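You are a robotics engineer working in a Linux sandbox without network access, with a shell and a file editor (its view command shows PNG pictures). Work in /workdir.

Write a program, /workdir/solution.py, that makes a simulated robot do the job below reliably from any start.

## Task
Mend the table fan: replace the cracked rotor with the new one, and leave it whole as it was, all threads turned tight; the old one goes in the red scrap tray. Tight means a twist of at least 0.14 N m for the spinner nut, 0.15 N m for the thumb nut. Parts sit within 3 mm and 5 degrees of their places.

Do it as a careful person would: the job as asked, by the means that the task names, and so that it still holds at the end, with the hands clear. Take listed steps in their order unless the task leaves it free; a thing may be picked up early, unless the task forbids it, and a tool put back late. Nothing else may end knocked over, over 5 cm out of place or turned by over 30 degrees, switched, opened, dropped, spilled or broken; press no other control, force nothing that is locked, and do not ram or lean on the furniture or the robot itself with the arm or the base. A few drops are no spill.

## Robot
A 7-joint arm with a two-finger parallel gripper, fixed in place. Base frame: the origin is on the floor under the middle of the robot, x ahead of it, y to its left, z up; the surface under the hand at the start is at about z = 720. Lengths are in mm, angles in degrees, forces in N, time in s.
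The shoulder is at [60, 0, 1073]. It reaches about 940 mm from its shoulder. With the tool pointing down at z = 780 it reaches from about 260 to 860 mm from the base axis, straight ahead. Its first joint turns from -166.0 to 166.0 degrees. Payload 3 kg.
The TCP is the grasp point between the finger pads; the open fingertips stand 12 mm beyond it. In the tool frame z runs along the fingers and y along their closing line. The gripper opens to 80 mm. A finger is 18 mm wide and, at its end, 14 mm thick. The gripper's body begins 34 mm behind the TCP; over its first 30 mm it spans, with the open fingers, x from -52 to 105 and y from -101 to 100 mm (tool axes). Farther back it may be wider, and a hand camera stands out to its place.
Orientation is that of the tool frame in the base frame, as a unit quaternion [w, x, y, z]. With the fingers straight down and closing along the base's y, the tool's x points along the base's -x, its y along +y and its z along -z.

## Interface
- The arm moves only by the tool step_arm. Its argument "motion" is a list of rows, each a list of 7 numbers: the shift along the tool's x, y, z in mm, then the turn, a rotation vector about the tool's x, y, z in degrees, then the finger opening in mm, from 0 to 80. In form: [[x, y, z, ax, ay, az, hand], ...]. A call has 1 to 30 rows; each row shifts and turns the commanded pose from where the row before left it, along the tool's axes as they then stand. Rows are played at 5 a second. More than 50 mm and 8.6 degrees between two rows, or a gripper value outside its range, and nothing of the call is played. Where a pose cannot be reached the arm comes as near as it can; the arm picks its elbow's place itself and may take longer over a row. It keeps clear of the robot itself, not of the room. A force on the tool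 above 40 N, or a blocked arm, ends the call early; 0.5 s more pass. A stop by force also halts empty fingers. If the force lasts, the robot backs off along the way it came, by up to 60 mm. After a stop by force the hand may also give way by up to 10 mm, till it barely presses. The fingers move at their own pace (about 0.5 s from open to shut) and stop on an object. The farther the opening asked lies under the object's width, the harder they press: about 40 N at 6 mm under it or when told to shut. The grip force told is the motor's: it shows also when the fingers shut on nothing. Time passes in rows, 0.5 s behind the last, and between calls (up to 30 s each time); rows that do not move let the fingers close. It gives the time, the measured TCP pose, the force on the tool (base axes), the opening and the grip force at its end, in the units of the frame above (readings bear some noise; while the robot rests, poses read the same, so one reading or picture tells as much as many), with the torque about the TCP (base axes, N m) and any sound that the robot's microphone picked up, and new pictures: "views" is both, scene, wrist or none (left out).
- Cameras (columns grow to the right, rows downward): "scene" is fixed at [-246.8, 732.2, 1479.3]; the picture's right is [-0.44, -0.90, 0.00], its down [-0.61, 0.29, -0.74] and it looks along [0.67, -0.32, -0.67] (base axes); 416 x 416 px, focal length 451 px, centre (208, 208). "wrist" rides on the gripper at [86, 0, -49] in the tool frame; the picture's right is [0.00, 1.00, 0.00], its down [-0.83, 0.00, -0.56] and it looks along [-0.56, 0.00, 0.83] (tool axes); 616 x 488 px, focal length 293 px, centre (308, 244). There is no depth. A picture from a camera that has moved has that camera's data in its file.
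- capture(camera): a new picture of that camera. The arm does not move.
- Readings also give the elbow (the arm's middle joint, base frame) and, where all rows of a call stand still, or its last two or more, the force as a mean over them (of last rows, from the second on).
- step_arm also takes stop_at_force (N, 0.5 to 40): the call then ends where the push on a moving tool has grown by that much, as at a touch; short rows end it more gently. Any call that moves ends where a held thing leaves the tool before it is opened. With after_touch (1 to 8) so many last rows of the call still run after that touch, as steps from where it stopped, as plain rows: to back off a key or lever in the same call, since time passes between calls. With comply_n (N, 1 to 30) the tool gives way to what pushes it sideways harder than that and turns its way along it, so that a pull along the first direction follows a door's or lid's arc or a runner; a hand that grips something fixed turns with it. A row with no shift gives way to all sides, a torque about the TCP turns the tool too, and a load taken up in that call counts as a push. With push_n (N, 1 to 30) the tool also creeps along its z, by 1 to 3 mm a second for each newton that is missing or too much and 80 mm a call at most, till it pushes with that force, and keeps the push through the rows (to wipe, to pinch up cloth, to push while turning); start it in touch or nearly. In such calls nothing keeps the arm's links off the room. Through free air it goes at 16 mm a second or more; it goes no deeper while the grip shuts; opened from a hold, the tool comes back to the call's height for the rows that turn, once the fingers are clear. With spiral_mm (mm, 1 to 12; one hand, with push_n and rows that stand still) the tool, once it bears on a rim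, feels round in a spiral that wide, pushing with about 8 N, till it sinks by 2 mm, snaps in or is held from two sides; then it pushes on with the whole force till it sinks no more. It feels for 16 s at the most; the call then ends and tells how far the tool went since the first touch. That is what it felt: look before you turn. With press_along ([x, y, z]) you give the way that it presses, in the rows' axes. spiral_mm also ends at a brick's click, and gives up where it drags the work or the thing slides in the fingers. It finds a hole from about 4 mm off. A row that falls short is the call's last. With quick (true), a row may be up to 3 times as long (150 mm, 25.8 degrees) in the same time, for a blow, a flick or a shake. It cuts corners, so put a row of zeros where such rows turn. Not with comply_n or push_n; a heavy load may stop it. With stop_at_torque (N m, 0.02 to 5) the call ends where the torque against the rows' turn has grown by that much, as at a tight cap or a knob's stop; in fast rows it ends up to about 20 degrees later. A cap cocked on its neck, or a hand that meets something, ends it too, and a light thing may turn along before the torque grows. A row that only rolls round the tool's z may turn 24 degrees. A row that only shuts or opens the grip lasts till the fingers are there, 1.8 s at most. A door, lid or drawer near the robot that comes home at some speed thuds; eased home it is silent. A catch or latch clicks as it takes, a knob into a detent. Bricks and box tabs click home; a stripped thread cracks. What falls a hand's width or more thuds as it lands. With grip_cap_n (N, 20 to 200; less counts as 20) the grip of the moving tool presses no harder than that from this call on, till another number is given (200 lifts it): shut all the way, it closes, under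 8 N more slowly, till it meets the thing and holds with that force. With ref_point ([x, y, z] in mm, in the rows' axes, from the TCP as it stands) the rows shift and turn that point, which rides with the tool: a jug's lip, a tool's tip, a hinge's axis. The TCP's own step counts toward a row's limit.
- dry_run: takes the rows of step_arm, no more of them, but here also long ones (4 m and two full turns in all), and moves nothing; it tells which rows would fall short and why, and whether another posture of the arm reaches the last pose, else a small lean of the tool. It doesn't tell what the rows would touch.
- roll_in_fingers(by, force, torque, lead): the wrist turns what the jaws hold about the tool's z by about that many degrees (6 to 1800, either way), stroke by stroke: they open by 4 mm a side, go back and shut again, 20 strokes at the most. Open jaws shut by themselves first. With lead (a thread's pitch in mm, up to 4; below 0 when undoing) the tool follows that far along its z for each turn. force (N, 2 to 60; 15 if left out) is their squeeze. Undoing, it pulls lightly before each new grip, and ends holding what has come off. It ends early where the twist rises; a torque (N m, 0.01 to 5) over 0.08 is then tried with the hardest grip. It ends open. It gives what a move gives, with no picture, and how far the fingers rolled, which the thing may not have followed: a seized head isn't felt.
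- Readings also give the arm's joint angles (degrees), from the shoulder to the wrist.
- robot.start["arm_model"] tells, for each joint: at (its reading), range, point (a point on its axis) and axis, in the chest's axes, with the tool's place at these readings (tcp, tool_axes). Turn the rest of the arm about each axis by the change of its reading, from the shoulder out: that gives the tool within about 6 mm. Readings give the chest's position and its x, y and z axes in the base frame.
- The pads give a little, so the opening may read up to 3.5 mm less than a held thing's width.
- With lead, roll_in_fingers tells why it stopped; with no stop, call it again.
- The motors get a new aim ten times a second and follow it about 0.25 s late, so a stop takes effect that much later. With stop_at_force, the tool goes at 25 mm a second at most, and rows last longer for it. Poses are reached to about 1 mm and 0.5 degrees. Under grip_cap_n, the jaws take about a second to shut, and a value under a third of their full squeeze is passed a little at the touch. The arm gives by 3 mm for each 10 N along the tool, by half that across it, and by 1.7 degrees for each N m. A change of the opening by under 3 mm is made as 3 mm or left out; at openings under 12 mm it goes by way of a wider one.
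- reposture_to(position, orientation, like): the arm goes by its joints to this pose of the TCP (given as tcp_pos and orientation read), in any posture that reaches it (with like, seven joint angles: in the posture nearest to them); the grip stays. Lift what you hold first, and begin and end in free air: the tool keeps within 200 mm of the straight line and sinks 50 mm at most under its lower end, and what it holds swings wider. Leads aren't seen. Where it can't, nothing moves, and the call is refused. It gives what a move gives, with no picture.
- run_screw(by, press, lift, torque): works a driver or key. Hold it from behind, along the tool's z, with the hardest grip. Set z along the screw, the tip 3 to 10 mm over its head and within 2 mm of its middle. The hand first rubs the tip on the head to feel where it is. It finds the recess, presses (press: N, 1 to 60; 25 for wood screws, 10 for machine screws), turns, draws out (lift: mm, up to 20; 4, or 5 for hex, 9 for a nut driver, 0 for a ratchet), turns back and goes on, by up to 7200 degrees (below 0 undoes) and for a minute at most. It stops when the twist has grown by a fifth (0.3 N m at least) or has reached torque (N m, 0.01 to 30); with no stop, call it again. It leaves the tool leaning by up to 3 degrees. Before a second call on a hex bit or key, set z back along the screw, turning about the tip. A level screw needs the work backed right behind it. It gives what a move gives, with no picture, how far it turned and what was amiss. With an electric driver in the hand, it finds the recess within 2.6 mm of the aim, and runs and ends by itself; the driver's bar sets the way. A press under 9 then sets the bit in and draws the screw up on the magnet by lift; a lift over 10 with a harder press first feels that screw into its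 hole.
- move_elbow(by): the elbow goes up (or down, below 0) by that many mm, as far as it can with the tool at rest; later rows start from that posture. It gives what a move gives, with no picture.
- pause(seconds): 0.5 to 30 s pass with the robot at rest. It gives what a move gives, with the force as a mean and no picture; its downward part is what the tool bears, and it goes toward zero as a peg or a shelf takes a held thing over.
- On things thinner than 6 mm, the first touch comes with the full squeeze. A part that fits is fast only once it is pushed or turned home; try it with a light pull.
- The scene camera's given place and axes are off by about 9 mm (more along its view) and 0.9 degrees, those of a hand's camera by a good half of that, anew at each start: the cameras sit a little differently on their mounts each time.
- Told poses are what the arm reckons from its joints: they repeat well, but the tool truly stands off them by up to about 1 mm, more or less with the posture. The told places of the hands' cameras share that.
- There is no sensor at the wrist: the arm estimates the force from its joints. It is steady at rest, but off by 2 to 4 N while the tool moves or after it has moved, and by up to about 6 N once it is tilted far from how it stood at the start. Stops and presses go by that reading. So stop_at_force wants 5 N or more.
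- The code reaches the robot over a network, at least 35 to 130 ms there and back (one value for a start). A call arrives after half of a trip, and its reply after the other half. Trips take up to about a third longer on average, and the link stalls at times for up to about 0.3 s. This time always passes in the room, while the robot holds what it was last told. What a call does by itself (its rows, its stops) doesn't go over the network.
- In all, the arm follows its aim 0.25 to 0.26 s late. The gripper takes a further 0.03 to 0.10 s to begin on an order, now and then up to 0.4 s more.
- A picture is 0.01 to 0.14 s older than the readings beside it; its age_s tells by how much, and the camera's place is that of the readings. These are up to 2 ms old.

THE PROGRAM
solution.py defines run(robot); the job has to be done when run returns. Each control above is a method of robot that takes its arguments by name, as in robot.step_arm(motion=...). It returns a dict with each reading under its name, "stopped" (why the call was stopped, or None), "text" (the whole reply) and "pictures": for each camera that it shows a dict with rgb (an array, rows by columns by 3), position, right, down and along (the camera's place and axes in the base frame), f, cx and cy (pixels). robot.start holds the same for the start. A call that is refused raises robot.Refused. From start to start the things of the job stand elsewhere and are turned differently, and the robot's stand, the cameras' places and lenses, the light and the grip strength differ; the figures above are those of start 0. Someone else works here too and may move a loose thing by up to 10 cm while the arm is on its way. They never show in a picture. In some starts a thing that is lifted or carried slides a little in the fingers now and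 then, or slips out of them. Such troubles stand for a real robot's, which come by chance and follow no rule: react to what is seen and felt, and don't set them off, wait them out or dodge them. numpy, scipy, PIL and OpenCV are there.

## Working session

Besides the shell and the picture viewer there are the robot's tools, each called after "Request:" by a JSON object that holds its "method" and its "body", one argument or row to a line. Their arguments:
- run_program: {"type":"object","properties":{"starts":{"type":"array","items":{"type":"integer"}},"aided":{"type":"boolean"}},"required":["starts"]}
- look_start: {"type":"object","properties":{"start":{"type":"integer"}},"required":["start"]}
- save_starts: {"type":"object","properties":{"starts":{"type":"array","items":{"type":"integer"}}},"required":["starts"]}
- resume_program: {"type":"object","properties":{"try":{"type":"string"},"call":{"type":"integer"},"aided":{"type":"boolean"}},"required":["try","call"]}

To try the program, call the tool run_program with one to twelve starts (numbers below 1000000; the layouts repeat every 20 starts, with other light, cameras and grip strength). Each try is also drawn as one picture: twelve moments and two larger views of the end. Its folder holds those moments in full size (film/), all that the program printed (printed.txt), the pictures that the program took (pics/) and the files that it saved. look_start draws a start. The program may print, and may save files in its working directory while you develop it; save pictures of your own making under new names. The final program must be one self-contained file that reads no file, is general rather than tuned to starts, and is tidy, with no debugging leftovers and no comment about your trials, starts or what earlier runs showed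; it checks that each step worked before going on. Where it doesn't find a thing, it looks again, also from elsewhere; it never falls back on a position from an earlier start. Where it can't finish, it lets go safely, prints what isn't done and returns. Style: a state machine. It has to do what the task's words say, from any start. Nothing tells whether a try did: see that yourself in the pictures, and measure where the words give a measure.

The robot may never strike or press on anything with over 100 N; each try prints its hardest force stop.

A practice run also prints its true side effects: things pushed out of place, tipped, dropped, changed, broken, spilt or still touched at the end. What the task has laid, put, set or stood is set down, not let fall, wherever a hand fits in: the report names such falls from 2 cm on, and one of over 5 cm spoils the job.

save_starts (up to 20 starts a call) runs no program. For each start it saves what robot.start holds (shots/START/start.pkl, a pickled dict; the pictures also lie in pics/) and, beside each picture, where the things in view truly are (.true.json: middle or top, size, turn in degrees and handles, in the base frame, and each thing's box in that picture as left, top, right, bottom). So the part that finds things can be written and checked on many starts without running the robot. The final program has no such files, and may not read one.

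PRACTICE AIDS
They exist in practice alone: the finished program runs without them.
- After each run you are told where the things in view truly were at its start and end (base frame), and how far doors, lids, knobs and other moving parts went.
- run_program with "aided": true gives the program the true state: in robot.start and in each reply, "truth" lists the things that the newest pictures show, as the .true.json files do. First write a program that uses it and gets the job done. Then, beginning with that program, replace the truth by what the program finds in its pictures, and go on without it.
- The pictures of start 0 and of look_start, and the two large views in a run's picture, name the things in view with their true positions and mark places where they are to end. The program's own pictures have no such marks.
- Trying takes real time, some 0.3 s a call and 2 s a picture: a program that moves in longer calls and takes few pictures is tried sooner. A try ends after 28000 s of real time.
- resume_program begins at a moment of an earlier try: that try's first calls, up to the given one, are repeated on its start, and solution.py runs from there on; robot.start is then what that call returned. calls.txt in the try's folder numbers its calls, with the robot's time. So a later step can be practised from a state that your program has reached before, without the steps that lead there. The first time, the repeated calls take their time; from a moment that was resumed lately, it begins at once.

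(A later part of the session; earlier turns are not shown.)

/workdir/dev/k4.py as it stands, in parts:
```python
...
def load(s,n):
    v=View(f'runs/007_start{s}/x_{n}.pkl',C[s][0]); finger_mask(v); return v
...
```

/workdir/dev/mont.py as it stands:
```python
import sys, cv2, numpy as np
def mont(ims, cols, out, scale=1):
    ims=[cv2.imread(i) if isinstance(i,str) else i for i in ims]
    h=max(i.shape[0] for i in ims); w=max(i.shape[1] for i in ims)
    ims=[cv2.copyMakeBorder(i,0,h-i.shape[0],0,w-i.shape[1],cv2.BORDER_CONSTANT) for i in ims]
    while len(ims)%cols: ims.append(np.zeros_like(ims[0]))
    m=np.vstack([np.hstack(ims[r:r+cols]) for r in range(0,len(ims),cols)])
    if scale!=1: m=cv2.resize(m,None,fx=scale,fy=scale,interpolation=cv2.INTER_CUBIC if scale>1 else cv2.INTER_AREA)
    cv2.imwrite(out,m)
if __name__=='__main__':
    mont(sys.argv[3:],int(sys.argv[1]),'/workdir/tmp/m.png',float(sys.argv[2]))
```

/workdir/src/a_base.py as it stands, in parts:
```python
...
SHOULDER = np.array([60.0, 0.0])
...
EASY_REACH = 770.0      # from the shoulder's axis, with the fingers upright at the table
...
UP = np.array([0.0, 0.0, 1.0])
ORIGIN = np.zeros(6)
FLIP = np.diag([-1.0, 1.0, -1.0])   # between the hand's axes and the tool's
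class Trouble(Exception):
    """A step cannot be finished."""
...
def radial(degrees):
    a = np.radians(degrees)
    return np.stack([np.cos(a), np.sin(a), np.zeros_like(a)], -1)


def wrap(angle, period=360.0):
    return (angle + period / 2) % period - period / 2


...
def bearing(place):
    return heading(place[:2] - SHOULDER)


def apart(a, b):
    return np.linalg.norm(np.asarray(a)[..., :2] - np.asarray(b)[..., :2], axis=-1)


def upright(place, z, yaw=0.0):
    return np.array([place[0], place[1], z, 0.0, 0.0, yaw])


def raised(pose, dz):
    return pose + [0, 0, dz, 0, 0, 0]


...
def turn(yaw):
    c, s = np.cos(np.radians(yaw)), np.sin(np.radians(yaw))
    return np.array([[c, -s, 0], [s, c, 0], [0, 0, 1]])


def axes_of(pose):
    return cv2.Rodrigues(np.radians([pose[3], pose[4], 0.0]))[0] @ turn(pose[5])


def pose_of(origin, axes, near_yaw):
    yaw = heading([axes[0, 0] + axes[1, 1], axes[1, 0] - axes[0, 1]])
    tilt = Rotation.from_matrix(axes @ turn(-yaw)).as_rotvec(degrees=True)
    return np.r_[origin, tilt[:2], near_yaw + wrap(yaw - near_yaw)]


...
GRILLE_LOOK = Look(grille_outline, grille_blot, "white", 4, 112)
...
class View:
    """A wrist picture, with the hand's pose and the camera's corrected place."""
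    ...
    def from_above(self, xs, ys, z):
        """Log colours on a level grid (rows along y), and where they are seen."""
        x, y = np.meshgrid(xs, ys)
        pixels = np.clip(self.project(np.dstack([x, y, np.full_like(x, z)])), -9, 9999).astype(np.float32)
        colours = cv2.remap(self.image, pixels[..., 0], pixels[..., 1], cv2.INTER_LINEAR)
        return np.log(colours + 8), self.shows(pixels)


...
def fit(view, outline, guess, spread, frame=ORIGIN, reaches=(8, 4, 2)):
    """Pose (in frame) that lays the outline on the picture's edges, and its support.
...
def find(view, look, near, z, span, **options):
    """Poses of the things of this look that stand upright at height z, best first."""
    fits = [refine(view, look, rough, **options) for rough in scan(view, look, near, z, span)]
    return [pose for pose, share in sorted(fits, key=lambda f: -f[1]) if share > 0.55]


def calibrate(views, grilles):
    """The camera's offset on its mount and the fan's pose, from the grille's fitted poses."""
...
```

```bash
cd /workdir && grep -v '^STOP' runs/007_start13/printed.txt | sed -e 's/stopped in row \([0-9]*\): the \([a-z]*\)[^[]*/STOP\1 \2 /' -e 's/ rt[0-9]*//' | cut -c1-150 | tail -52; python3 - <<'EOF'
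import pickle,json,numpy as np
for s in range(20):
    d=pickle.load(open(f'shots/{s}/start.pkl','rb'))
    T={}
    for c in ('scene','wrist'):
        for t in json.load(open(f'shots/{s}/pics/000_{c}.true.json')):
            T[t['name']]=t
    g=lambda n:[round(v) for v in T[n]['centre'][:2]] if n in T else None
    print(s,d['tcp_pos'],d['orientation'],round(d['joint angles'][6]),'fan',g('spinner nut'),'tray',g('red scrap tray'),'rot',g('new rotor'),'leaf',g('leaflet'))
EOF
```

```text
more t574.3 p[413.7, 369.2, 867.3] F[-0.8, 0.5, 0.5] Tz0.19 w30.8 ff33.0 j5  [414.0, 370.0, 856.0] y59.0 t0
 t574.3 p[413.7, 369.2, 867.3] F[-0.8, 0.5, 0.5] Tz0.19 w30.8 ff33.0 j5  [419.0, 369.0, 827.0] y-70.0 t0
more t575.3 p[413.7, 369.3, 867.3] F[-1.5, 1.9, 1.8] Tz0.28 w30.8 ff32.6 j11  [414.0, 370.0, 856.0] y57.0 t0
 t575.3 p[413.7, 369.3, 867.3] F[-1.5, 1.9, 1.8] Tz0.28 w30.8 ff32.6 j11  [419.0, 369.0, 827.0] y-70.0 t0
more t576.3 p[413.8, 369.2, 867.3] F[-0.5, 0.7, 1.4] Tz0.24 w30.4 ff31.6 j17  [414.0, 370.0, 856.0] y57.0 t0
 t576.3 p[413.8, 369.2, 867.3] F[-0.5, 0.7, 1.4] Tz0.24 w30.4 ff31.6 j17  [419.0, 369.0, 827.0] y-70.0 t0
more t577.3 p[413.7, 369.3, 867.3] F[-1.5, 2.9, 1.0] Tz0.13 w30.2 ff31.1 j22  [414.0, 370.0, 856.0] y57.0 t0
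 t577.3 p[413.7, 369.3, 867.3] F[-1.5, 2.9, 1.0] Tz0.13 w30.2 ff31.1 j22  [419.0, 369.0, 827.0] y-70.0 t0
{'name': 'front grille', 'centre': [-7.0, 688.0, 740.0], 'size': [219.0, 227.0, 40.0], 'yaw': -40.0, 'tilt': 0, 'foot_top_z': [720.0, 760.0], 'handles
got t589.5 p[-15.2, 676.6, 757.1] F[-2.8, 3.2, 0.6] Tz0.09 w41.9 ff32.9 j62  [-6.0, 687.0, 740.0] y-40.0 t0
touch grille t599.2 p[413.8, 369.0, 903.7] F[-2.8, 0.7, 1.6] Tz0.05 w41.9 ff32.5 j6 STOP2 force 
 t599.2 p[413.8, 369.0, 903.7] F[-2.8, 0.7, 1.6] Tz0.05 w41.9 ff32.5 j6 STOP2 force [424.0, 379.0, 887.0] y-44.0 t0
 t601.1 p[415.2, 369.7, 940.5] F[-2.4, 1.9, 0.5] Tz0.03 w59.9 ff0.1 j6  [422.0, 378.0, 875.0] y-44.0 t0
got t608.8 p[199.4, 398.3, 736.5] F[-1.8, 0.7, 2.0] Tz-0.08 w20.9 ff33.0 j30  [198.0, 397.0, 728.0] y173.0 t0
touch nut0 t618.3 p[304.1, 398.1, 887.1] F[-1.6, 1.2, 2.9] Tz0.26 w20.7 ff33.2 j-153 STOP3 force 
 t618.3 p[304.1, 398.1, 887.1] F[-1.6, 1.2, 2.9] Tz0.26 w20.7 ff33.2 j-153 STOP3 force [307.0, 400.0, 876.0] y-34.0 t0
spiral t624.7 p[301.0, 395.6, 883.9] F[-0.4, 1.6, 1.7] Tz0.03 w20.7 ff32.9 j-153 stopped in row 2: it sank and bears again, or is held from two sides;
: [[1.0, 0.0, 0.0], [0.0, 1.0, 0.0], [0.0, 0.0, 1.0]]
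stops so far: 1, the hardest at 40 N
stopped in row 2: it sank and bears again, or is held from two sides; the commanded pose is now the measured one
in0 t634.9 p[301.3, 396.2, 886.2] F[-2.7, 3.2, -0.6] Tz0.04 w29.9 ff0.0 j-154  [303.0, 397.0, 872.0] y56.0 t0
in1 t644.1 p[301.5, 395.4, 885.8] F[-2.1, 1.4, -2.1] Tz-0.05 w30.1 ff0.0 j-154  [302.0, 396.0, 871.0] y137.0 t0
in2 t654.3 p[301.9, 395.9, 885.5] F[-1.9, 1.1, -1.6] Tz-0.13 w29.9 ff0.1 j-153  [302.0, 396.0, 871.0] y-126.0 t0
in3 t664.9 p[302.0, 395.7, 884.8] F[-1.1, 1.7, -0.5] Tz-0.17 w30.4 ff0.1 j-154  [302.0, 396.0, 870.0] y-35.0 t0
in4 t677.1 p[302.5, 396.2, 882.9] F[-1.7, 1.5, 0.3] Tz0.01 w30.8 ff0.0 j-152 STOP30 torque [302.0, 396.0, 869.0] y53.0 t0
in5 t687.6 p[301.6, 395.5, 882.4] F[0.0, 1.6, -1.0] Tz0.07 w29.9 ff0.0 j-152  [302.0, 396.0, 868.0] y148.0 t0
in6 t696.3 p[302.1, 396.2, 882.0] F[-2.4, 1.4, -0.8] Tz-0.01 w30.8 ff0.0 j-152  [302.0, 396.0, 868.0] y-133.0 t0
in7 t704.9 p[302.2, 396.4, 881.8] F[-1.5, 2.0, -0.6] Tz-0.1 w29.9 ff0.1 j-152  [301.0, 396.0, 867.0] y-39.0 t0
in8 t706.2 p[302.2, 395.9, 881.6] F[-0.4, 1.7, 3.4] Tz0.12 w20.9 ff19.9 j-143 STOP3 torque [301.0, 396.0, 867.0] y-44.0 t0
got t719.4 p[203.9, 461.5, 736.6] F[-2.3, 2.0, -0.7] Tz-0.02 w21.8 ff32.7 j39  [204.0, 461.0, 728.0] y-153.0 t0
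touch nut1 t727.4 p[444.2, 258.1, 883.8] F[-2.7, 0.8, 2.8] Tz-0.02 w21.8 ff33.0 j-117 STOP4 force 
 t727.4 p[444.2, 258.1, 883.8] F[-2.7, 0.8, 2.8] Tz-0.02 w21.8 ff33.0 j-117 STOP4 force [445.0, 258.0, 876.0] y-60.0 t0
Traceback (most recent call last):
  File "solution.py", line 157, in run
    strokes(x, p, max(881.5, t['foot_top_z'][1]+5.5), 96, 3, 15, 30, 1, push=var%2*.7, stop_at_torque=.25); x.say(f'in{k}', 'thumb nut'); p = .5*p + .
    ~~~~~~~^^^^^^^^^^^^^^^^^^^^^^^^^^^^^^^^^^^^^^^^^^^^^^^^^^^^^^^^^^^^^^^^^^^^^^^^^^^^^^^^^^^^^^^^^^^^^^^
  File "solution.py", line 70, in strokes
    return x.step(rows, **kw)
           ~~~~~~^^^^^^^^^^^^
  File "solution.py", line 18, in step
    o = s.take(s.r.step_arm(motion=[[float(v) for v in r] for r in rows], **kw))
               ~~~~~~~~~~~~^^^^^^^^^^^^^^^^^^^^^^^^^^^^^^^^^^^^^^^^^^^^^^^^^^^^
Refused: row 30 steps farther than a row can; nothing movedTraceback (most recent call last):
  File "<stdin>", line 7, in <module>
TypeError: string indices must be integers, not 'str'
```

```bash
cd /workdir && head -c 300 shots/0/pics/000_scene.true.json; echo; python3 - <<'EOF'
import pickle,json,numpy as np
for s in range(20):
    d=pickle.load(open(f'shots/{s}/start.pkl','rb'))
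    T={}
    for c in ('scene','wrist'):
        J=json.load(open(f'shots/{s}/pics/000_{c}.true.json'))
        J=[v for v in J.values() if isinstance(v,list)][0]
        for t in J: T[t['name']]=t
    g=lambda n:[round(v) for v in T[n]['centre'][:2]] if n in T else None
    print(s,d['tcp_pos'],d['orientation'],round(d['joint angles'][6]),'fan',g('spinner nut'),'tray',g('red scrap tray'),'rot',g('new rotor'),'leaf',g('leaflet'))
EOF
grep -h "roll_in\|why\|twist" runs/00[2-6]*/printed.txt | cut -c1-260 | head -12
```

```text
{"time_s": 0.0, "things": [{"name": "new rotor", "centre": [298.0, 677.0, 739.0], "size": [166.0, 165.0, 38.0], "yaw": -166.0, "tilt": 0, "foot_top_z": [720.0, 758.0], "handles": [[299.0, 681.0, 751.0]], "box": [59, 281, 145, 353]}, {"name": "front grille", "centre": [493.0, 450.0, 875.0], "size": [
0 [359.2, 325.7, 1059.5] [0.0, 0.0, 1.0, 0.0] 47 fan [484, 442] tray None rot [298, 677] leaf None
1 [201.3, 436.8, 1073.6] [0.0, 0.0, 1.0, 0.0] 72 fan [343, 371] tray None rot [32, 552] leaf [503, 585]
2 [53.7, 377.3, 1115.7] [0.0, 0.0, 1.0, 0.0] 81 fan [520, 477] tray None rot [247, 701] leaf None
3 [20.3, 442.7, 1080.9] [0.0, 0.0, 1.0, 0.0] 84 fan [484, 442] tray None rot [328, 637] leaf None
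4 [387.8, 215.2, 1074.3] [0.0, 0.0, 1.0, 0.0] 33 fan [449, 477] tray None rot [268, 703] leaf None
5 [-3.0, 485.1, 1118.8] [0.0, 0.0, 1.0, 0.0] 85 fan [414, 442] tray None rot [227, 594] leaf None
6 [167.5, 436.3, 1040.1] [0.0, -0.001, 1.0, 0.0] 76 fan [484, 371] tray None rot [377, 619] leaf None
7 [360.0, 348.4, 1071.8] [0.0, 0.0, 1.0, 0.0] 49 fan [308, 407] tray [494, 199] rot [56, 686] leaf [554, 614]
8 [419.3, 176.1, 1104.9] [0.001, 0.0, 1.0, 0.0] 26 fan [449, 477] tray [621, 274] rot [245, 678] leaf None
9 [43.2, 393.5, 1035.0] [0.0, 0.0, 1.0, -0.001] 82 fan [414, 371] tray None rot [129, 598] leaf None
10 [119.2, 429.6, 1115.1] [0.0, -0.001, 1.0, -0.001] 80 fan [378, 407] tray None rot [142, 575] leaf None
11 [394.6, 210.9, 1129.9] [0.0, 0.0, 1.0, 0.0] 32 fan [343, 371] tray None rot [121, 519] leaf None
12 [-29.7, 441.1, 1119.6] [-0.001, 0.0, 1.0, 0.0] 90 fan [414, 513] tray None rot [212, 678] leaf None
13 [345.3, 340.1, 1065.9] [-0.001, 0.0, 1.0, -0.001] 50 fan [414, 371] tray [576, 157] rot [200, 596] leaf None
14 [416.7, 91.5, 1029.4] [0.0, 0.0, 1.0, 0.0] 14 fan [378, 407] tray [582, 165] rot [106, 613] leaf None
15 [386.8, 137.0, 1123.9] [0.0, 0.0, 1.0, 0.0] 22 fan [414, 371] tray None rot [266, 572] leaf None
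16 [368.1, 315.9, 1106.3] [0.0, 0.0, 1.0, 0.0] 46 fan [555, 442] tray None rot [338, 604] leaf None
17 [160.5, 408.0, 1036.3] [0.0, 0.0, 1.0, -0.001] 76 fan [414, 371] tray None rot [151, 611] leaf None
18 [464.4, 47.1, 1131.1] [0.001, 0.0, 1.0, 0.0] 6 fan [378, 407] tray [611, 146] rot [196, 574] leaf None
19 [52.5, 433.2, 1039.7] [0.0, 0.001, 1.0, 0.0] 83 fan [343, 442] tray None rot [235, 671] leaf None
stopped: the twist at the wrist rose to the torque asked for
rif rt673 t108.1 p[302.9, 400.5, 885.0] F[-1.3, 1.1, -0.4] Tz0.1 w34.6 ff0.1 j8 the twist at the wrist rose to the torque asked for [303.0, 401.0, 867.0] y-57.0 t0
stopped: the twist at the wrist rose to the torque asked for
```

```bash
cd /workdir && python3 - <<'EOF'
import cv2,glob,sys
sys.path.insert(0,'dev')
from mont import mont
L=[]
for f in ['007_start7/x_lift0','007_start7/x_lift1','007_start7/x_lift2','007_start13/x_above_nut0','007_start13/x_above_nut1','007_start13/x_above2_nut0','007_start1/x_lift0','007_start9/x_lift1','007_start14/x_lift2','007_start17/x_lift0','007_start7/x_off0','007_start13/x_off1']:
    im=cv2.imread(f'runs/{f}.png')
    if im is None: continue
    L.append(im[245:425,228:408])
mont(L,6,'tmp/m.png',1.5)
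EOF
```

```text
[ WARN:0@0.072] global loadsave.cpp:275 findDecoder imread_('runs/007_start9/x_lift1.png'): can't open/read file: check file path/integrity
[ WARN:0@0.072] global loadsave.cpp:275 findDecoder imread_('runs/007_start14/x_lift2.png'): can't open/read file: check file path/integrity
```

View /workdir/tmp/m.png

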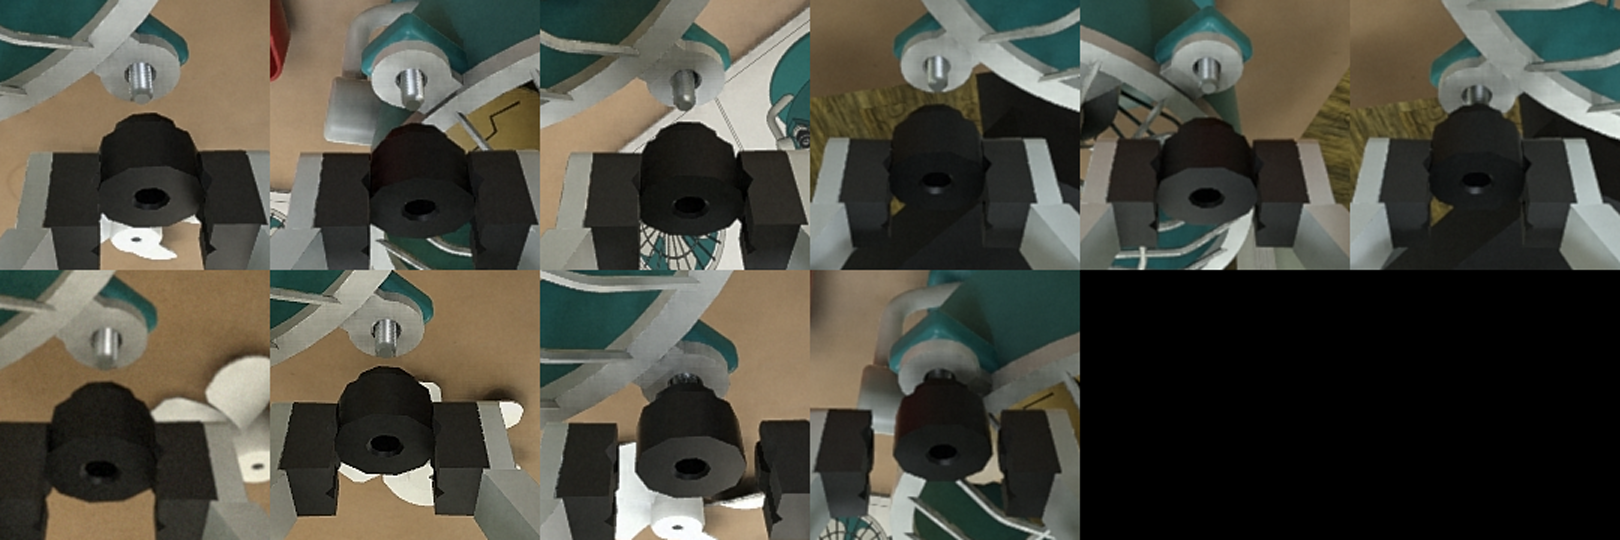

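```bash
cd /workdir && cat > src/b_arm.py <<'EOF'


# ----------------------------------------------------------------------- arm

def mid_roll(place):
    """The hand's yaw over a place when the wrist is in the middle of its travel."""
    return bearing(place) + 45.0


def leaning(pose):
    """The pose, leant back toward the robot where it is too far to be reached upright."""
    lean = max(0.0, (apart(pose, SHOULDER) - EASY_REACH - 15) / 3.6)
    return pose + np.r_[0, 0, 0, lean * np.cross(radial(bearing(pose)), UP)[:2], 0]


def still(opening):
    return [[0, 0, 0, 0, 0, 0, opening]]


def roll(angle, opening, sink=0.0, step=24.0):
    """Rows that roll the hand, clockwise from above for a positive angle."""
    count = int(np.ceil(abs(angle) / step))
    return [[0, 0, sink / count, 0, 0, angle / count, opening]] * count


class Arm:
    """The robot, moved by poses of its hand."""

    def __init__(self, robot):
        self.robot = robot
        self.mount = ORIGIN
        self.opening = 80.0
        self.carried_width = None
        self.read(robot.start)

    def read(self, reply):
        w, x, y, z = reply["orientation"]
        place = np.array(reply["tcp_pos"], float)
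        axes = Rotation.from_quat([x, y, z, w]).as_matrix() @ FLIP
        self.pose = pose_of(place, axes, bearing(place) - reply["joint angles"][6])
        self.width, self.stopped = reply["gripper_width"], reply["stopped"]
        self.twist = reply["wrist_torque"][2]
        if self.carried_width and abs(self.width - self.carried_width) > 5:
            self.carried_width = None
            raise Slipped

    def play(self, rows, **options):
        """Play rows; tells whether all of them ran."""
        rows = np.array(rows, float).tolist()
        self.opening = rows[-1][6]
        for first in range(0, len(rows), 30):
            self.reply = self.robot.step_arm(motion=rows[first:first + 30], **options)
            self.read(self.reply)
            if self.stopped:
                return False
        return True

    def look(self):
        self.play(still(self.opening), views="wrist")
        return View(self.reply["pictures"]["wrist"], self.pose, self.width, self.mount)

    def grip(self, opening):
        self.carried_width = None
        self.play(still(opening))

    def move(self, target, step=45.0, **options):
        way = target - self.pose
        count = int(np.ceil(max(np.linalg.norm(way[:3]) / step, np.linalg.norm(way[3:]) / 8, 1)))
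        poses = np.linspace(self.pose, target, count + 1)
        rows = []
        for here, there in zip(poses, poses[1:]):
            tool = axes_of(here) @ FLIP
            swing = Rotation.from_matrix(tool.T @ axes_of(there) @ FLIP).as_rotvec(degrees=True)
            rows.append(np.r_[(there - here)[:3] @ tool, swing, self.opening])
        return self.play(rows, **options)

    def go(self, target):
        """Move through free air."""
        if not self.move(target):
            self.play(still(self.opening))
            raise Trouble(f"the arm did not get there ({self.stopped})")

    def feel(self, target, step=2.0, force=6.0):
        """Move slowly, till a touch; tells whether the way was free."""
        return self.move(target, step, stop_at_force=force)

    def rise(self, z):
        if self.pose[2] < z - 3:
            self.go(raised(self.pose, z - self.pose[2]))

    def travel(self, target, z):
        """Up to the height z, across, and down to the target."""
        z = max(z, target[2])
        if apart(target, self.pose) > 15 or abs(target[5] - self.pose[5]) > 10:
            self.rise(z)
            self.go(raised(target, z - target[2]))
        if np.linalg.norm(target - self.pose) > 2:
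            self.go(target)
EOF
cat > dev/s1.py <<'EOF'


import pickle
def run(robot):
    arm = Arm(robot); V = []; log = open('log.txt', 'w')
    def look(tag):
        v = arm.look(); V.append((tag, arm.reply['pictures']['wrist'], arm.pose, arm.width, arm.reply.get('truth'))); return v
    def outlook(b):
        arm.travel(upright(SHOULDER + 420 * radial(b)[:2], 1150, b), 1150); return look(f'b{b:.0f}')
    b0 = bearing(arm.pose)
    for off in (0, 40, -40, 80, -80):
        v = outlook(b0 + off)
        found = find(v, GRILLE_LOOK, SHOULDER + 580 * radial(b0 + off)[:2], 855, 280, loose=8, studs=seated_nuts_outline)
        print(off, found, file=log)
        if found: break
    fan = found[0]; views = []; G = []
    for ahead, aside, height, roll_ in ((0, 0, 145, -110), (20, 60, 120, -40), (20, -60, 120, 30), (0, 0, 85, 120), (70, 50, 70, 40)):
        yaw = mid_roll(fan) + roll_
        arm.go(upright(fan[:3] + turn(yaw) @ [ahead, aside, 0], 855 + height, yaw))
        v = look('cal')
        g = find(v, GRILLE_LOOK, fan, 855, 40, loose=8, studs=seated_nuts_outline)
        print(g, file=log)
        if not g: continue
        g = g[0]
        if views: g[5] = fan[5] + wrap(g[5] - fan[5], 120)
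        views.append(v); G.append(g); arm.mount, fan, e = calibrate(views, G)
        G = [fit(v, grille_outline, fan, (10, 10, 6, 2, 2, 2), reaches=(4, 2))[0] for v in views]
    print(arm.mount, fan, e, file=log)
    arm.rise(1000)
    for off in (30, -30): outlook(bearing(fan) + off)
    pickle.dump((V, arm.mount, fan, e), open('survey.pkl', 'wb'))
    for k in range(3):
        arm.play(roll(12, 80, step=3)); T = [arm.twist]
        for i in range(5): T.append(robot.pause(seconds=0.5)['wrist_torque'][2])
        T.append('|')
        for i in range(3): arm.play(still(80) * 3); T.append(arm.twist)
        T.append('|')
        for i in range(4): arm.play(roll(.5, 80)); T.append(arm.twist)
        print(*T, file=log)
    r = robot.pause(seconds=2); print(r['text'], file=log)
    log.close()
EOF
cat src/a_base.py src/b_arm.py dev/s1.py > solution.py && python3 -c "import ast;ast.parse(open('solution.py').read())"
```

```text
(no output)
```

Request:
{"method": "run_program", "body": {
  "starts": [0,2,4,8,12,16,1,3,6,11,18,19],
  "aided": true
}}

```text
start 0: the program ran to its end; ended at 84 s after 59 calls; force stops 0; side effects: none; picture: runs/008_start0/film.png
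truly, at the start (base frame, mm): new rotor middle [298.0, 677.0, 739.0], turned -166.0 degrees; front grille middle [493.0, 450.0, 875.0], turned -45.0 degrees; spinner nut middle [484.0, 442.0, 856.0], turned -45.0 degrees; thumb nut middle [565.0, 523.0, 867.0], turned -45.0 degrees; thumb nut middle [374.0, 471.0, 867.0], turned -45.0 degrees; thumb nut middle [514.0, 332.0, 867.0], turned -45.0 degrees; cracked rotor middle [489.0, 443.0, 827.0], turned -45.0 degrees; fan scrap top [699.0, 227.0, 724.0], turned -81.0 degrees; teal table fan middle [493.0, 450.0, 794.0], turned -45.0 degrees
truly, at the end (base frame, mm): new rotor middle [298.0, 677.0, 739.0], turned -166.0 degrees; front grille middle [493.0, 450.0, 875.0], turned -45.0 degrees; spinner nut middle [484.0, 442.0, 856.0], turned -45.0 degrees; thumb nut middle [565.0, 523.0, 867.0], turned -45.0 degrees; thumb nut middle [374.0, 471.0, 867.0], turned -45.0 degrees; thumb nut middle [514.0, 332.0, 867.0], turned -45.0 degrees; cracked rotor middle [489.0, 443.0, 827.0], turned -45.0 degrees; fan scrap top [699.0, 227.0, 724.0], turned -81.0 degrees

start 2: the program ran to its end; ended at 98 s after 64 calls; force stops 0; side effects: none; picture: runs/008_start2/film.png
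truly, at the start (base frame, mm): new rotor middle [247.0, 701.0, 739.0], turned -89.0 degrees; front grille middle [528.0, 485.0, 875.0], turned -45.0 degrees; spinner nut middle [520.0, 477.0, 856.0], turned -45.0 degrees; thumb nut middle [600.0, 558.0, 867.0], turned -45.0 degrees; thumb nut middle [410.0, 507.0, 867.0], turned -45.0 degrees; thumb nut middle [549.0, 367.0, 867.0], turned -45.0 degrees; cracked rotor middle [524.0, 479.0, 827.0], turned -45.0 degrees; fan scrap top [725.0, 246.0, 724.0], turned -53.0 degrees
truly, at the end (base frame, mm): new rotor middle [247.0, 701.0, 739.0], turned -89.0 degrees; front grille middle [528.0, 485.0, 875.0], turned -45.0 degrees; thumb nut middle [600.0, 558.0, 867.0], turned -45.0 degrees; thumb nut middle [410.0, 507.0, 867.0], turned -45.0 degrees; thumb nut middle [549.0, 367.0, 867.0], turned -45.0 degrees; cracked rotor middle [524.0, 479.0, 827.0], turned -45.0 degrees; fan scrap top [725.0, 246.0, 724.0], turned -53.0 degrees

start 4: the program ran to its end; ended at 79 s after 60 calls; force stops 0; side effects: none; picture: runs/008_start4/film.png
truly, at the start (base frame, mm): new rotor middle [268.0, 703.0, 739.0], turned -10.0 degrees; front grille middle [457.0, 485.0, 875.0], turned -45.0 degrees; spinner nut middle [449.0, 477.0, 856.0], turned -45.0 degrees; thumb nut middle [530.0, 558.0, 867.0], turned -45.0 degrees; thumb nut middle [339.0, 507.0, 867.0], turned -45.0 degrees; thumb nut middle [479.0, 367.0, 867.0], turned -45.0 degrees; cracked rotor middle [453.0, 479.0, 827.0], turned -45.0 degrees; fan scrap top [714.0, 284.0, 724.0], turned -31.0 degrees; teal table fan middle [458.0, 486.0, 794.0], turned -45.0 degrees
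truly, at the end (base frame, mm): new rotor middle [268.0, 703.0, 739.0], turned -10.0 degrees; front grille middle [457.0, 485.0, 875.0], turned -45.0 degrees; spinner nut middle [449.0, 477.0, 856.0], turned -45.0 degrees; thumb nut middle [530.0, 558.0, 867.0], turned -45.0 degrees; thumb nut middle [339.0, 507.0, 867.0], turned -45.0 degrees; thumb nut middle [479.0, 367.0, 867.0], turned -45.0 degrees; cracked rotor middle [453.0, 479.0, 827.0], turned -45.0 degrees; fan scrap top [714.0, 284.0, 724.0], turned -31.0 degrees

start 8: the program ran to its end; ended at 81 s after 59 calls; force stops 0; side effects: none; picture: runs/008_start8/film.png
truly, at the start (base frame, mm): new rotor middle [245.0, 678.0, 739.0], turned -51.0 degrees; front grille middle [457.0, 485.0, 875.0], turned -45.0 degrees; spinner nut middle [449.0, 477.0, 856.0], turned -45.0 degrees; thumb nut middle [530.0, 558.0, 867.0], turned -45.0 degrees; thumb nut middle [339.0, 507.0, 867.0], turned -45.0 degrees; thumb nut middle [479.0, 367.0, 867.0], turned -45.0 degrees; cracked rotor middle [453.0, 479.0, 827.0], turned -45.0 degrees; fan scrap top [621.0, 274.0, 724.0], turned -52.0 degrees; red scrap tray middle [621.0, 274.0, 737.0], turned -52.0 degrees
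truly, at the end (base frame, mm): new rotor middle [245.0, 678.0, 739.0], turned -51.0 degrees; front grille middle [457.0, 485.0, 875.0], turned -45.0 degrees; spinner nut middle [449.0, 477.0, 856.0], turned -45.0 degrees; thumb nut middle [530.0, 558.0, 867.0], turned -45.0 degrees; thumb nut middle [339.0, 507.0, 867.0], turned -45.0 degrees; thumb nut middle [479.0, 367.0, 867.0], turned -45.0 degrees; cracked rotor middle [453.0, 479.0, 827.0], turned -45.0 degrees; fan scrap top [621.0, 274.0, 724.0], turned -52.0 degrees

start 12: the program ran to its end; ended at 94 s after 64 calls; force stops 0; side effects: none; picture: runs/008_start12/film.png
truly, at the start (base frame, mm): new rotor middle [212.0, 678.0, 739.0], turned -39.0 degrees; front grille middle [422.0, 521.0, 875.0], turned -45.0 degrees; spinner nut middle [414.0, 513.0, 856.0], turned -45.0 degrees; thumb nut middle [494.0, 593.0, 867.0], turned -45.0 degrees; thumb nut middle [304.0, 542.0, 867.0], turned -45.0 degrees; thumb nut middle [443.0, 403.0, 867.0], turned -45.0 degrees; cracked rotor middle [418.0, 514.0, 827.0], turned -45.0 degrees; fan scrap top [654.0, 349.0, 724.0], turned -27.0 degrees
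truly, at the end (base frame, mm): new rotor middle [212.0, 678.0, 739.0], turned -39.0 degrees; front grille middle [422.0, 521.0, 875.0], turned -45.0 degrees; spinner nut middle [414.0, 513.0, 856.0], turned -45.0 degrees; thumb nut middle [494.0, 593.0, 867.0], turned -45.0 degrees; thumb nut middle [304.0, 542.0, 867.0], turned -45.0 degrees; thumb nut middle [443.0, 403.0, 867.0], turned -45.0 degrees; cracked rotor middle [418.0, 514.0, 827.0], turned -45.0 degrees; fan scrap top [654.0, 349.0, 724.0], turned -27.0 degrees

start 16: the program ran to its end; ended at 80 s after 59 calls; force stops 0; side effects: none; picture: runs/008_start16/film.png
truly, at the start (base frame, mm): new rotor middle [338.0, 604.0, 739.0], turned 31.0 degrees; front grille middle [563.0, 450.0, 875.0], turned -45.0 degrees; spinner nut middle [555.0, 442.0, 856.0], turned -45.0 degrees; thumb nut middle [636.0, 523.0, 867.0], turned -45.0 degrees; thumb nut middle [445.0, 471.0, 867.0], turned -45.0 degrees; thumb nut middle [585.0, 332.0, 867.0], turned -45.0 degrees; cracked rotor middle [559.0, 443.0, 827.0], turned -45.0 degrees; fan scrap top [828.0, 319.0, 724.0], turned -38.0 degrees; teal table fan middle [564.0, 450.0, 794.0], turned -45.0 degrees
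truly, at the end (base frame, mm): new rotor middle [338.0, 604.0, 739.0], turned 31.0 degrees; front grille middle [563.0, 450.0, 875.0], turned -45.0 degrees; spinner nut middle [555.0, 442.0, 856.0], turned -45.0 degrees; thumb nut middle [636.0, 523.0, 867.0], turned -45.0 degrees; thumb nut middle [445.0, 471.0, 867.0], turned -45.0 degrees; thumb nut middle [585.0, 332.0, 867.0], turned -45.0 degrees; cracked rotor middle [559.0, 443.0, 827.0], turned -45.0 degrees; fan scrap top [828.0, 319.0, 724.0], turned -38.0 degrees

start 1: the program ran to its end; ended at 82 s after 60 calls; force stops 0; side effects: none; picture: runs/008_start1/film.png
truly, at the start (base frame, mm): new rotor middle [32.0, 552.0, 739.0], turned 84.0 degrees; front grille middle [351.0, 379.0, 875.0], turned -45.0 degrees; spinner nut middle [343.0, 371.0, 856.0], turned -45.0 degrees; thumb nut middle [424.0, 452.0, 867.0], turned -45.0 degrees; thumb nut middle [233.0, 401.0, 867.0], turned -45.0 degrees; thumb nut middle [372.0, 261.0, 867.0], turned -45.0 degrees; cracked rotor middle [347.0, 373.0, 827.0], turned -45.0 degrees; fan scrap top [594.0, 158.0, 724.0], turned -40.0 degrees; teal table fan middle [351.0, 380.0, 794.0], turned -45.0 degrees; leaflet middle [503.0, 585.0, 853.0], turned -50.0 degrees
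truly, at the end (base frame, mm): new rotor middle [32.0, 552.0, 739.0], turned 84.0 degrees; front grille middle [351.0, 379.0, 875.0], turned -45.0 degrees; spinner nut middle [343.0, 371.0, 856.0], turned -45.0 degrees; thumb nut middle [424.0, 452.0, 867.0], turned -45.0 degrees; thumb nut middle [233.0, 401.0, 867.0], turned -45.0 degrees; thumb nut middle [372.0, 261.0, 867.0], turned -45.0 degrees; cracked rotor middle [347.0, 373.0, 827.0], turned -45.0 degrees; fan scrap top [594.0, 158.0, 724.0], turned -40.0 degrees; red scrap tray middle [594.0, 158.0, 737.0], turned -40.0 degrees; teal table fan middle [351.0, 380.0, 794.0], turned -45.0 degrees

start 3: the program ran to its end; ended at 94 s after 65 calls; force stops 0; side effects: none; picture: runs/008_start3/film.png
truly, at the start (base frame, mm): new rotor middle [328.0, 637.0, 739.0], turned 143.0 degrees; front grille middle [493.0, 450.0, 875.0], turned -45.0 degrees; spinner nut middle [484.0, 442.0, 856.0], turned -45.0 degrees; thumb nut middle [565.0, 523.0, 867.0], turned -45.0 degrees; thumb nut middle [374.0, 471.0, 867.0], turned -45.0 degrees; thumb nut middle [514.0, 332.0, 867.0], turned -45.0 degrees; cracked rotor middle [489.0, 443.0, 827.0], turned -45.0 degrees; fan scrap top [696.0, 252.0, 724.0], turned -16.0 degrees
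truly, at the end (base frame, mm): new rotor middle [328.0, 637.0, 739.0], turned 143.0 degrees; front grille middle [493.0, 450.0, 875.0], turned -45.0 degrees; spinner nut middle [484.0, 442.0, 856.0], turned -45.0 degrees; thumb nut middle [565.0, 523.0, 867.0], turned -45.0 degrees; thumb nut middle [374.0, 471.0, 867.0], turned -45.0 degrees; thumb nut middle [514.0, 332.0, 867.0], turned -45.0 degrees; cracked rotor middle [489.0, 443.0, 827.0], turned -45.0 degrees; fan scrap top [696.0, 252.0, 724.0], turned -16.0 degrees

start 6: the program ran to its end; ended at 89 s after 64 calls; force stops 0; side effects: none; picture: runs/008_start6/film.png
truly, at the start (base frame, mm): new rotor middle [377.0, 619.0, 739.0], turned 19.0 degrees; front grille middle [493.0, 379.0, 875.0], turned -45.0 degrees; spinner nut middle [484.0, 371.0, 856.0], turned -45.0 degrees; thumb nut middle [565.0, 452.0, 867.0], turned -45.0 degrees; thumb nut middle [374.0, 401.0, 867.0], turned -45.0 degrees; thumb nut middle [514.0, 261.0, 867.0], turned -45.0 degrees; cracked rotor middle [489.0, 373.0, 827.0], turned -45.0 degrees; fan scrap top [727.0, 155.0, 724.0], turned -75.0 degrees; teal table fan middle [493.0, 380.0, 794.0], turned -45.0 degrees
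truly, at the end (base frame, mm): new rotor middle [377.0, 619.0, 739.0], turned 19.0 degrees; front grille middle [493.0, 379.0, 875.0], turned -45.0 degrees; spinner nut middle [484.0, 371.0, 856.0], turned -45.0 degrees; thumb nut middle [565.0, 452.0, 867.0], turned -45.0 degrees; thumb nut middle [374.0, 401.0, 867.0], turned -45.0 degrees; thumb nut middle [514.0, 261.0, 867.0], turned -45.0 degrees; cracked rotor middle [489.0, 373.0, 827.0], turned -45.0 degrees; fan scrap top [727.0, 155.0, 724.0], turned -75.0 degrees

start 11: the program ran to its end; ended at 78 s after 60 calls; force stops 0; side effects: none; picture: runs/008_start11/film.png
truly, at the start (base frame, mm): new rotor middle [121.0, 519.0, 739.0], turned 172.0 degrees; front grille middle [351.0, 379.0, 875.0], turned -45.0 degrees; spinner nut middle [343.0, 371.0, 856.0], turned -45.0 degrees; thumb nut middle [424.0, 452.0, 867.0], turned -45.0 degrees; thumb nut middle [233.0, 401.0, 867.0], turned -45.0 degrees; thumb nut middle [372.0, 261.0, 867.0], turned -45.0 degrees; cracked rotor middle [347.0, 373.0, 827.0], turned -45.0 degrees; fan scrap top [620.0, 232.0, 724.0], turned -53.0 degrees; teal table fan middle [351.0, 380.0, 794.0], turned -45.0 degrees
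truly, at the end (base frame, mm): new rotor middle [121.0, 519.0, 739.0], turned 172.0 degrees; front grille middle [351.0, 379.0, 875.0], turned -45.0 degrees; spinner nut middle [343.0, 371.0, 856.0], turned -45.0 degrees; thumb nut middle [424.0, 452.0, 867.0], turned -45.0 degrees; thumb nut middle [233.0, 401.0, 867.0], turned -45.0 degrees; thumb nut middle [372.0, 261.0, 867.0], turned -45.0 degrees; cracked rotor middle [347.0, 373.0, 827.0], turned -45.0 degrees; fan scrap top [620.0, 232.0, 724.0], turned -53.0 degrees; teal table fan middle [351.0, 380.0, 794.0], turned -45.0 degrees

start 18: the program ran to its end; ended at 81 s after 60 calls; force stops 0; side effects: none; picture: runs/008_start18/film.png
truly, at the start (base frame, mm): new rotor middle [196.0, 574.0, 739.0], turned -158.0 degrees; front grille middle [386.0, 415.0, 875.0], turned -45.0 degrees; spinner nut middle [378.0, 407.0, 856.0], turned -45.0 degrees; thumb nut middle [459.0, 487.0, 867.0], turned -45.0 degrees; thumb nut middle [268.0, 436.0, 867.0], turned -45.0 degrees; thumb nut middle [408.0, 296.0, 867.0], turned -45.0 degrees; cracked rotor middle [383.0, 408.0, 827.0], turned -45.0 degrees; fan scrap top [611.0, 146.0, 724.0], turned -23.0 degrees; red scrap tray middle [611.0, 146.0, 737.0], turned -23.0 degrees
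truly, at the end (base frame, mm): new rotor middle [196.0, 574.0, 739.0], turned -158.0 degrees; front grille middle [386.0, 415.0, 875.0], turned -45.0 degrees; spinner nut middle [378.0, 407.0, 856.0], turned -45.0 degrees; thumb nut middle [459.0, 487.0, 867.0], turned -45.0 degrees; thumb nut middle [268.0, 436.0, 867.0], turned -45.0 degrees; thumb nut middle [408.0, 296.0, 867.0], turned -45.0 degrees; cracked rotor middle [383.0, 408.0, 827.0], turned -45.0 degrees; fan scrap top [611.0, 146.0, 724.0], turned -23.0 degrees

start 19: the program ran to its end; ended at 95 s after 64 calls; force stops 0; side effects: none; picture: runs/008_start19/film.png
truly, at the start (base frame, mm): new rotor middle [235.0, 671.0, 739.0], turned 120.0 degrees; front grille middle [351.0, 450.0, 875.0], turned -45.0 degrees; spinner nut middle [343.0, 442.0, 856.0], turned -45.0 degrees; thumb nut middle [424.0, 523.0, 867.0], turned -45.0 degrees; thumb nut middle [233.0, 471.0, 867.0], turned -45.0 degrees; thumb nut middle [372.0, 332.0, 867.0], turned -45.0 degrees; cracked rotor middle [347.0, 443.0, 827.0], turned -45.0 degrees; fan scrap top [602.0, 253.0, 724.0], turned -53.0 degrees; teal table fan middle [351.0, 450.0, 794.0], turned -45.0 degrees
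truly, at the end (base frame, mm): new rotor middle [235.0, 671.0, 739.0], turned 120.0 degrees; front grille middle [351.0, 450.0, 875.0], turned -45.0 degrees; spinner nut middle [343.0, 442.0, 856.0], turned -45.0 degrees; thumb nut middle [424.0, 523.0, 867.0], turned -45.0 degrees; thumb nut middle [233.0, 471.0, 867.0], turned -45.0 degrees; thumb nut middle [372.0, 332.0, 867.0], turned -45.0 degrees; cracked rotor middle [347.0, 443.0, 827.0], turned -45.0 degrees; fan scrap top [602.0, 253.0, 724.0], turned -53.0 degrees
```

```bash
cd /workdir && tail -n 22 runs/008_start0/log.txt | cut -c1-200; for s in 2 4 8 12 16 1 3 6 11 18 19; do python3 - <<EOF
import pickle,numpy as np
np.set_printoptions(suppress=True,precision=2,linewidth=200)
V,m,f,e=pickle.load(open('runs/008_start$s/survey.pkl','rb')); print($s,[v[0] for v in V],m,f,round(e,2))
EOF
done; cat runs/008_start0/calls.txt | cut -c1-90 | head -24
```

```text
       1.36888229e-01, 4.45630553e+01])]
[array([4.84673249e+02, 4.42008614e+02, 8.55630654e+02, 4.19557013e-02,
       1.61460642e-01, 4.49257556e+01])]
[array([4.84257097e+02, 4.41922354e+02, 8.55093749e+02, 5.67083907e-02,
       1.39877429e-01, 4.50510011e+01])]
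[ 4.64443258 -3.9852812   8.11172165  0.70704588  0.48992964 -0.38271937] [4.84225199e+02 4.41967748e+02 8.55234087e+02 1.40586151e-02
 7.31058861e-02 4.50347850e+01] 0.12105946377384932
0.11 0.09 0.09 0.1 0.09 0.11 | 0.11 0.11 0.11 | 0.12 0.07 0.08 0.01
0.0 -0.02 0.0 -0.01 -0.03 -0.01 | -0.02 -0.02 -0.02 | 0.04 0.01 0.0 0.01
-0.01 -0.01 0.01 -0.01 -0.02 -0.01 | -0.03 -0.02 0.01 | 0.0 -0.03 0.01 -0.01
time_s: 83.8
tcp_pos: [463.1, 117.1, 1151.0]
orientation: [0.001, 0.222, 0.975, -0.001]
wrist_force: [0.4, 0.5, 1.7]
mean force: [0.32, 0.36, 1.61]
wrist_torque: [0.13, -0.05, -0.01]
gripper_width: 80.1
finger_force: 0.1
joint angles: [2.2, -25.7, 12.1, 132.5, 5.3, 72.8, 37.1]
elbow: [-5.0, 14.9, 1393.1]
chest position: [0.0, 0.2, 1073.2]
chest axes: [[1.0, 0.0, 0.0], [0.0, 1.0, 0.0], [0.0, 0.0, 1.0]]
2 ['b91', 'b131', 'b51', 'cal', 'cal', 'cal', 'cal', 'cal', 'b76', 'b16'] [-6.   -2.99 -2.91 -0.27  0.06  0.07] [520.41 477.03 855.8    0.01  -0.01  45.12] 0.16
4 ['b33', 'cal', 'cal', 'cal', 'cal', 'cal', 'b81', 'b21'] [ 2.67  3.15 -1.92  0.17 -0.18  0.15] [449.07 477.79 855.02   0.07  -0.04  45.  ] 0.16
8 ['b26', 'cal', 'cal', 'cal', 'cal', 'cal', 'b81', 'b21'] [-3.96 -4.21 -5.17  0.01  0.44 -0.11] [449.62 476.71 855.62   0.01   0.04  44.99] 0.13
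12 ['b101', 'b141', 'b61', 'cal', 'cal', 'cal', 'cal', 'cal', 'b85', 'b25'] [  3.27  -0.01 -10.81   0.28   0.31  -0.28] [413.66 512.42 855.01   0.01   0.04  45.01] 0.12
16 ['b46', 'cal', 'cal', 'cal', 'cal', 'cal', 'b72', 'b12'] [-1.01  2.75 -4.72  0.21 -0.54 -0.53] [555.12 442.2  855.49   0.     0.02  44.95] 0.12
1 ['b72', 'cal', 'cal', 'cal', 'cal', 'cal', 'b83', 'b23'] [ 3.26  1.89  7.89  0.32  0.29 -0.14] [343.02 371.57 855.09   0.06   0.03  44.99] 0.11
3 ['b95', 'b135', 'b55', 'cal', 'cal', 'cal', 'cal', 'cal', 'b76', 'b16'] [ 3.95  3.98  7.15  0.24  0.1  -0.04] [484.28 442.15 855.05   0.03   0.02  44.99] 0.11
6 ['b76', 'b116', 'b36', 'cal', 'cal', 'cal', 'cal', 'cal', 'b71', 'b11'] [ 2.04 -1.76 -2.91  0.44  0.33 -0.31] [483.99 371.54 855.23  -0.01   0.03  45.12] 0.18
11 ['b32', 'cal', 'cal', 'cal', 'cal', 'cal', 'b83', 'b23'] [-3.45 -1.66  4.67 -0.14 -0.63  0.37] [342.5  371.17 855.31  -0.07   0.03  45.09] 0.14
18 ['b7', 'b47', 'cal', 'cal', 'cal', 'cal', 'cal', 'b82', 'b22'] [-0.54  7.13 -7.41  0.1  -0.33  0.32] [377.88 407.01 855.64   0.1    0.03  45.02] 0.16
19 ['b91', 'b131', 'b51', 'cal', 'cal', 'cal', 'cal', 'cal', 'b87', 'b27'] [-2.85  0.86  6.17  0.16  0.46  0.35] [343.65 441.64 855.3    0.05  -0.09  44.84] 0.13
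1 1.2 s step_arm
2 3.0 s step_arm
3 3.8 s step_arm
4 7.6 s step_arm
5 8.4 s step_arm
6 12.0 s step_arm
7 12.8 s step_arm
8 16.2 s step_arm
9 17.1 s step_arm
10 21.6 s step_arm
11 22.4 s step_arm
12 26.5 s step_arm
13 27.3 s step_arm
14 29.6 s step_arm
15 31.0 s step_arm
16 33.4 s step_arm
17 34.2 s step_arm
18 37.6 s step_arm
19 39.1 s step_arm
20 40.6 s step_arm
21 41.7 s pause
22 42.9 s pause
23 44.0 s pause
24 45.1 s pause
```

```bash
cd /workdir && cat > dev/m1.py <<'EOF'
import sys,pickle,time; sys.path.insert(0,'src'); sys.path.insert(0,'dev')
from a_base import *
from mont import mont
np.set_printoptions(suppress=True,linewidth=170,precision=2)
S=(0,2,4,8,12,16,1,3,6,11,18,19)
def load(s):
    V,m,f,e=pickle.load(open(f'runs/008_start{s}/survey.pkl','rb'))
    out=[]
    for tag,p,h,w,t in V:
        v=View(p,h,w,m); v.tag=tag; v.truth=t; out.append(v)
    return out,f
if __name__=='__main__':
    L=[]
    xs=np.arange(-350,950,5.); ys=np.arange(-350,950,5.)
    for s in (2,12,16,1):
        V,f=load(s)
        for v in V[-2:]:
            c,seen=v.from_above(xs,ys,720); L.append(((np.exp(c)-8)*seen[...,None]).astype(np.uint8)[::-1,:,::-1])
        x,y=np.meshgrid(xs,ys); r=np.hypot(x-f[0],y-f[1])
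        T=[v.from_above(xs,ys,720) for v in V]
        D=[]
        for c,seen in T:
            ch=np.dstack([c[...,0]-c[...,1],c[...,1]-c[...,2],c.mean(-1)])
            D.append((ch,seen))
        ring=np.concatenate([ch[seen&(r>150)&(r<230)] for ch,seen in D[-2:]]); ref=np.median(ring,0); print(s,ref)
        best=np.min([np.where(seen,np.linalg.norm((ch-ref)*[1,1,.1],axis=-1),9) for ch,seen in D],0)
        L.append(cv2.applyColorMap(np.clip(best/0.25*255,0,255).astype(np.uint8),cv2.COLORMAP_JET)[::-1])
    mont(L,6,'tmp/m.png',1)
EOF
python3 dev/m1.py
```

```text
2 [0.16 0.24 5.1 ]
12 [0.16 0.23 5.05]
16 [0.12 0.18 5.2 ]
1 [0.17 0.26 4.94]
```

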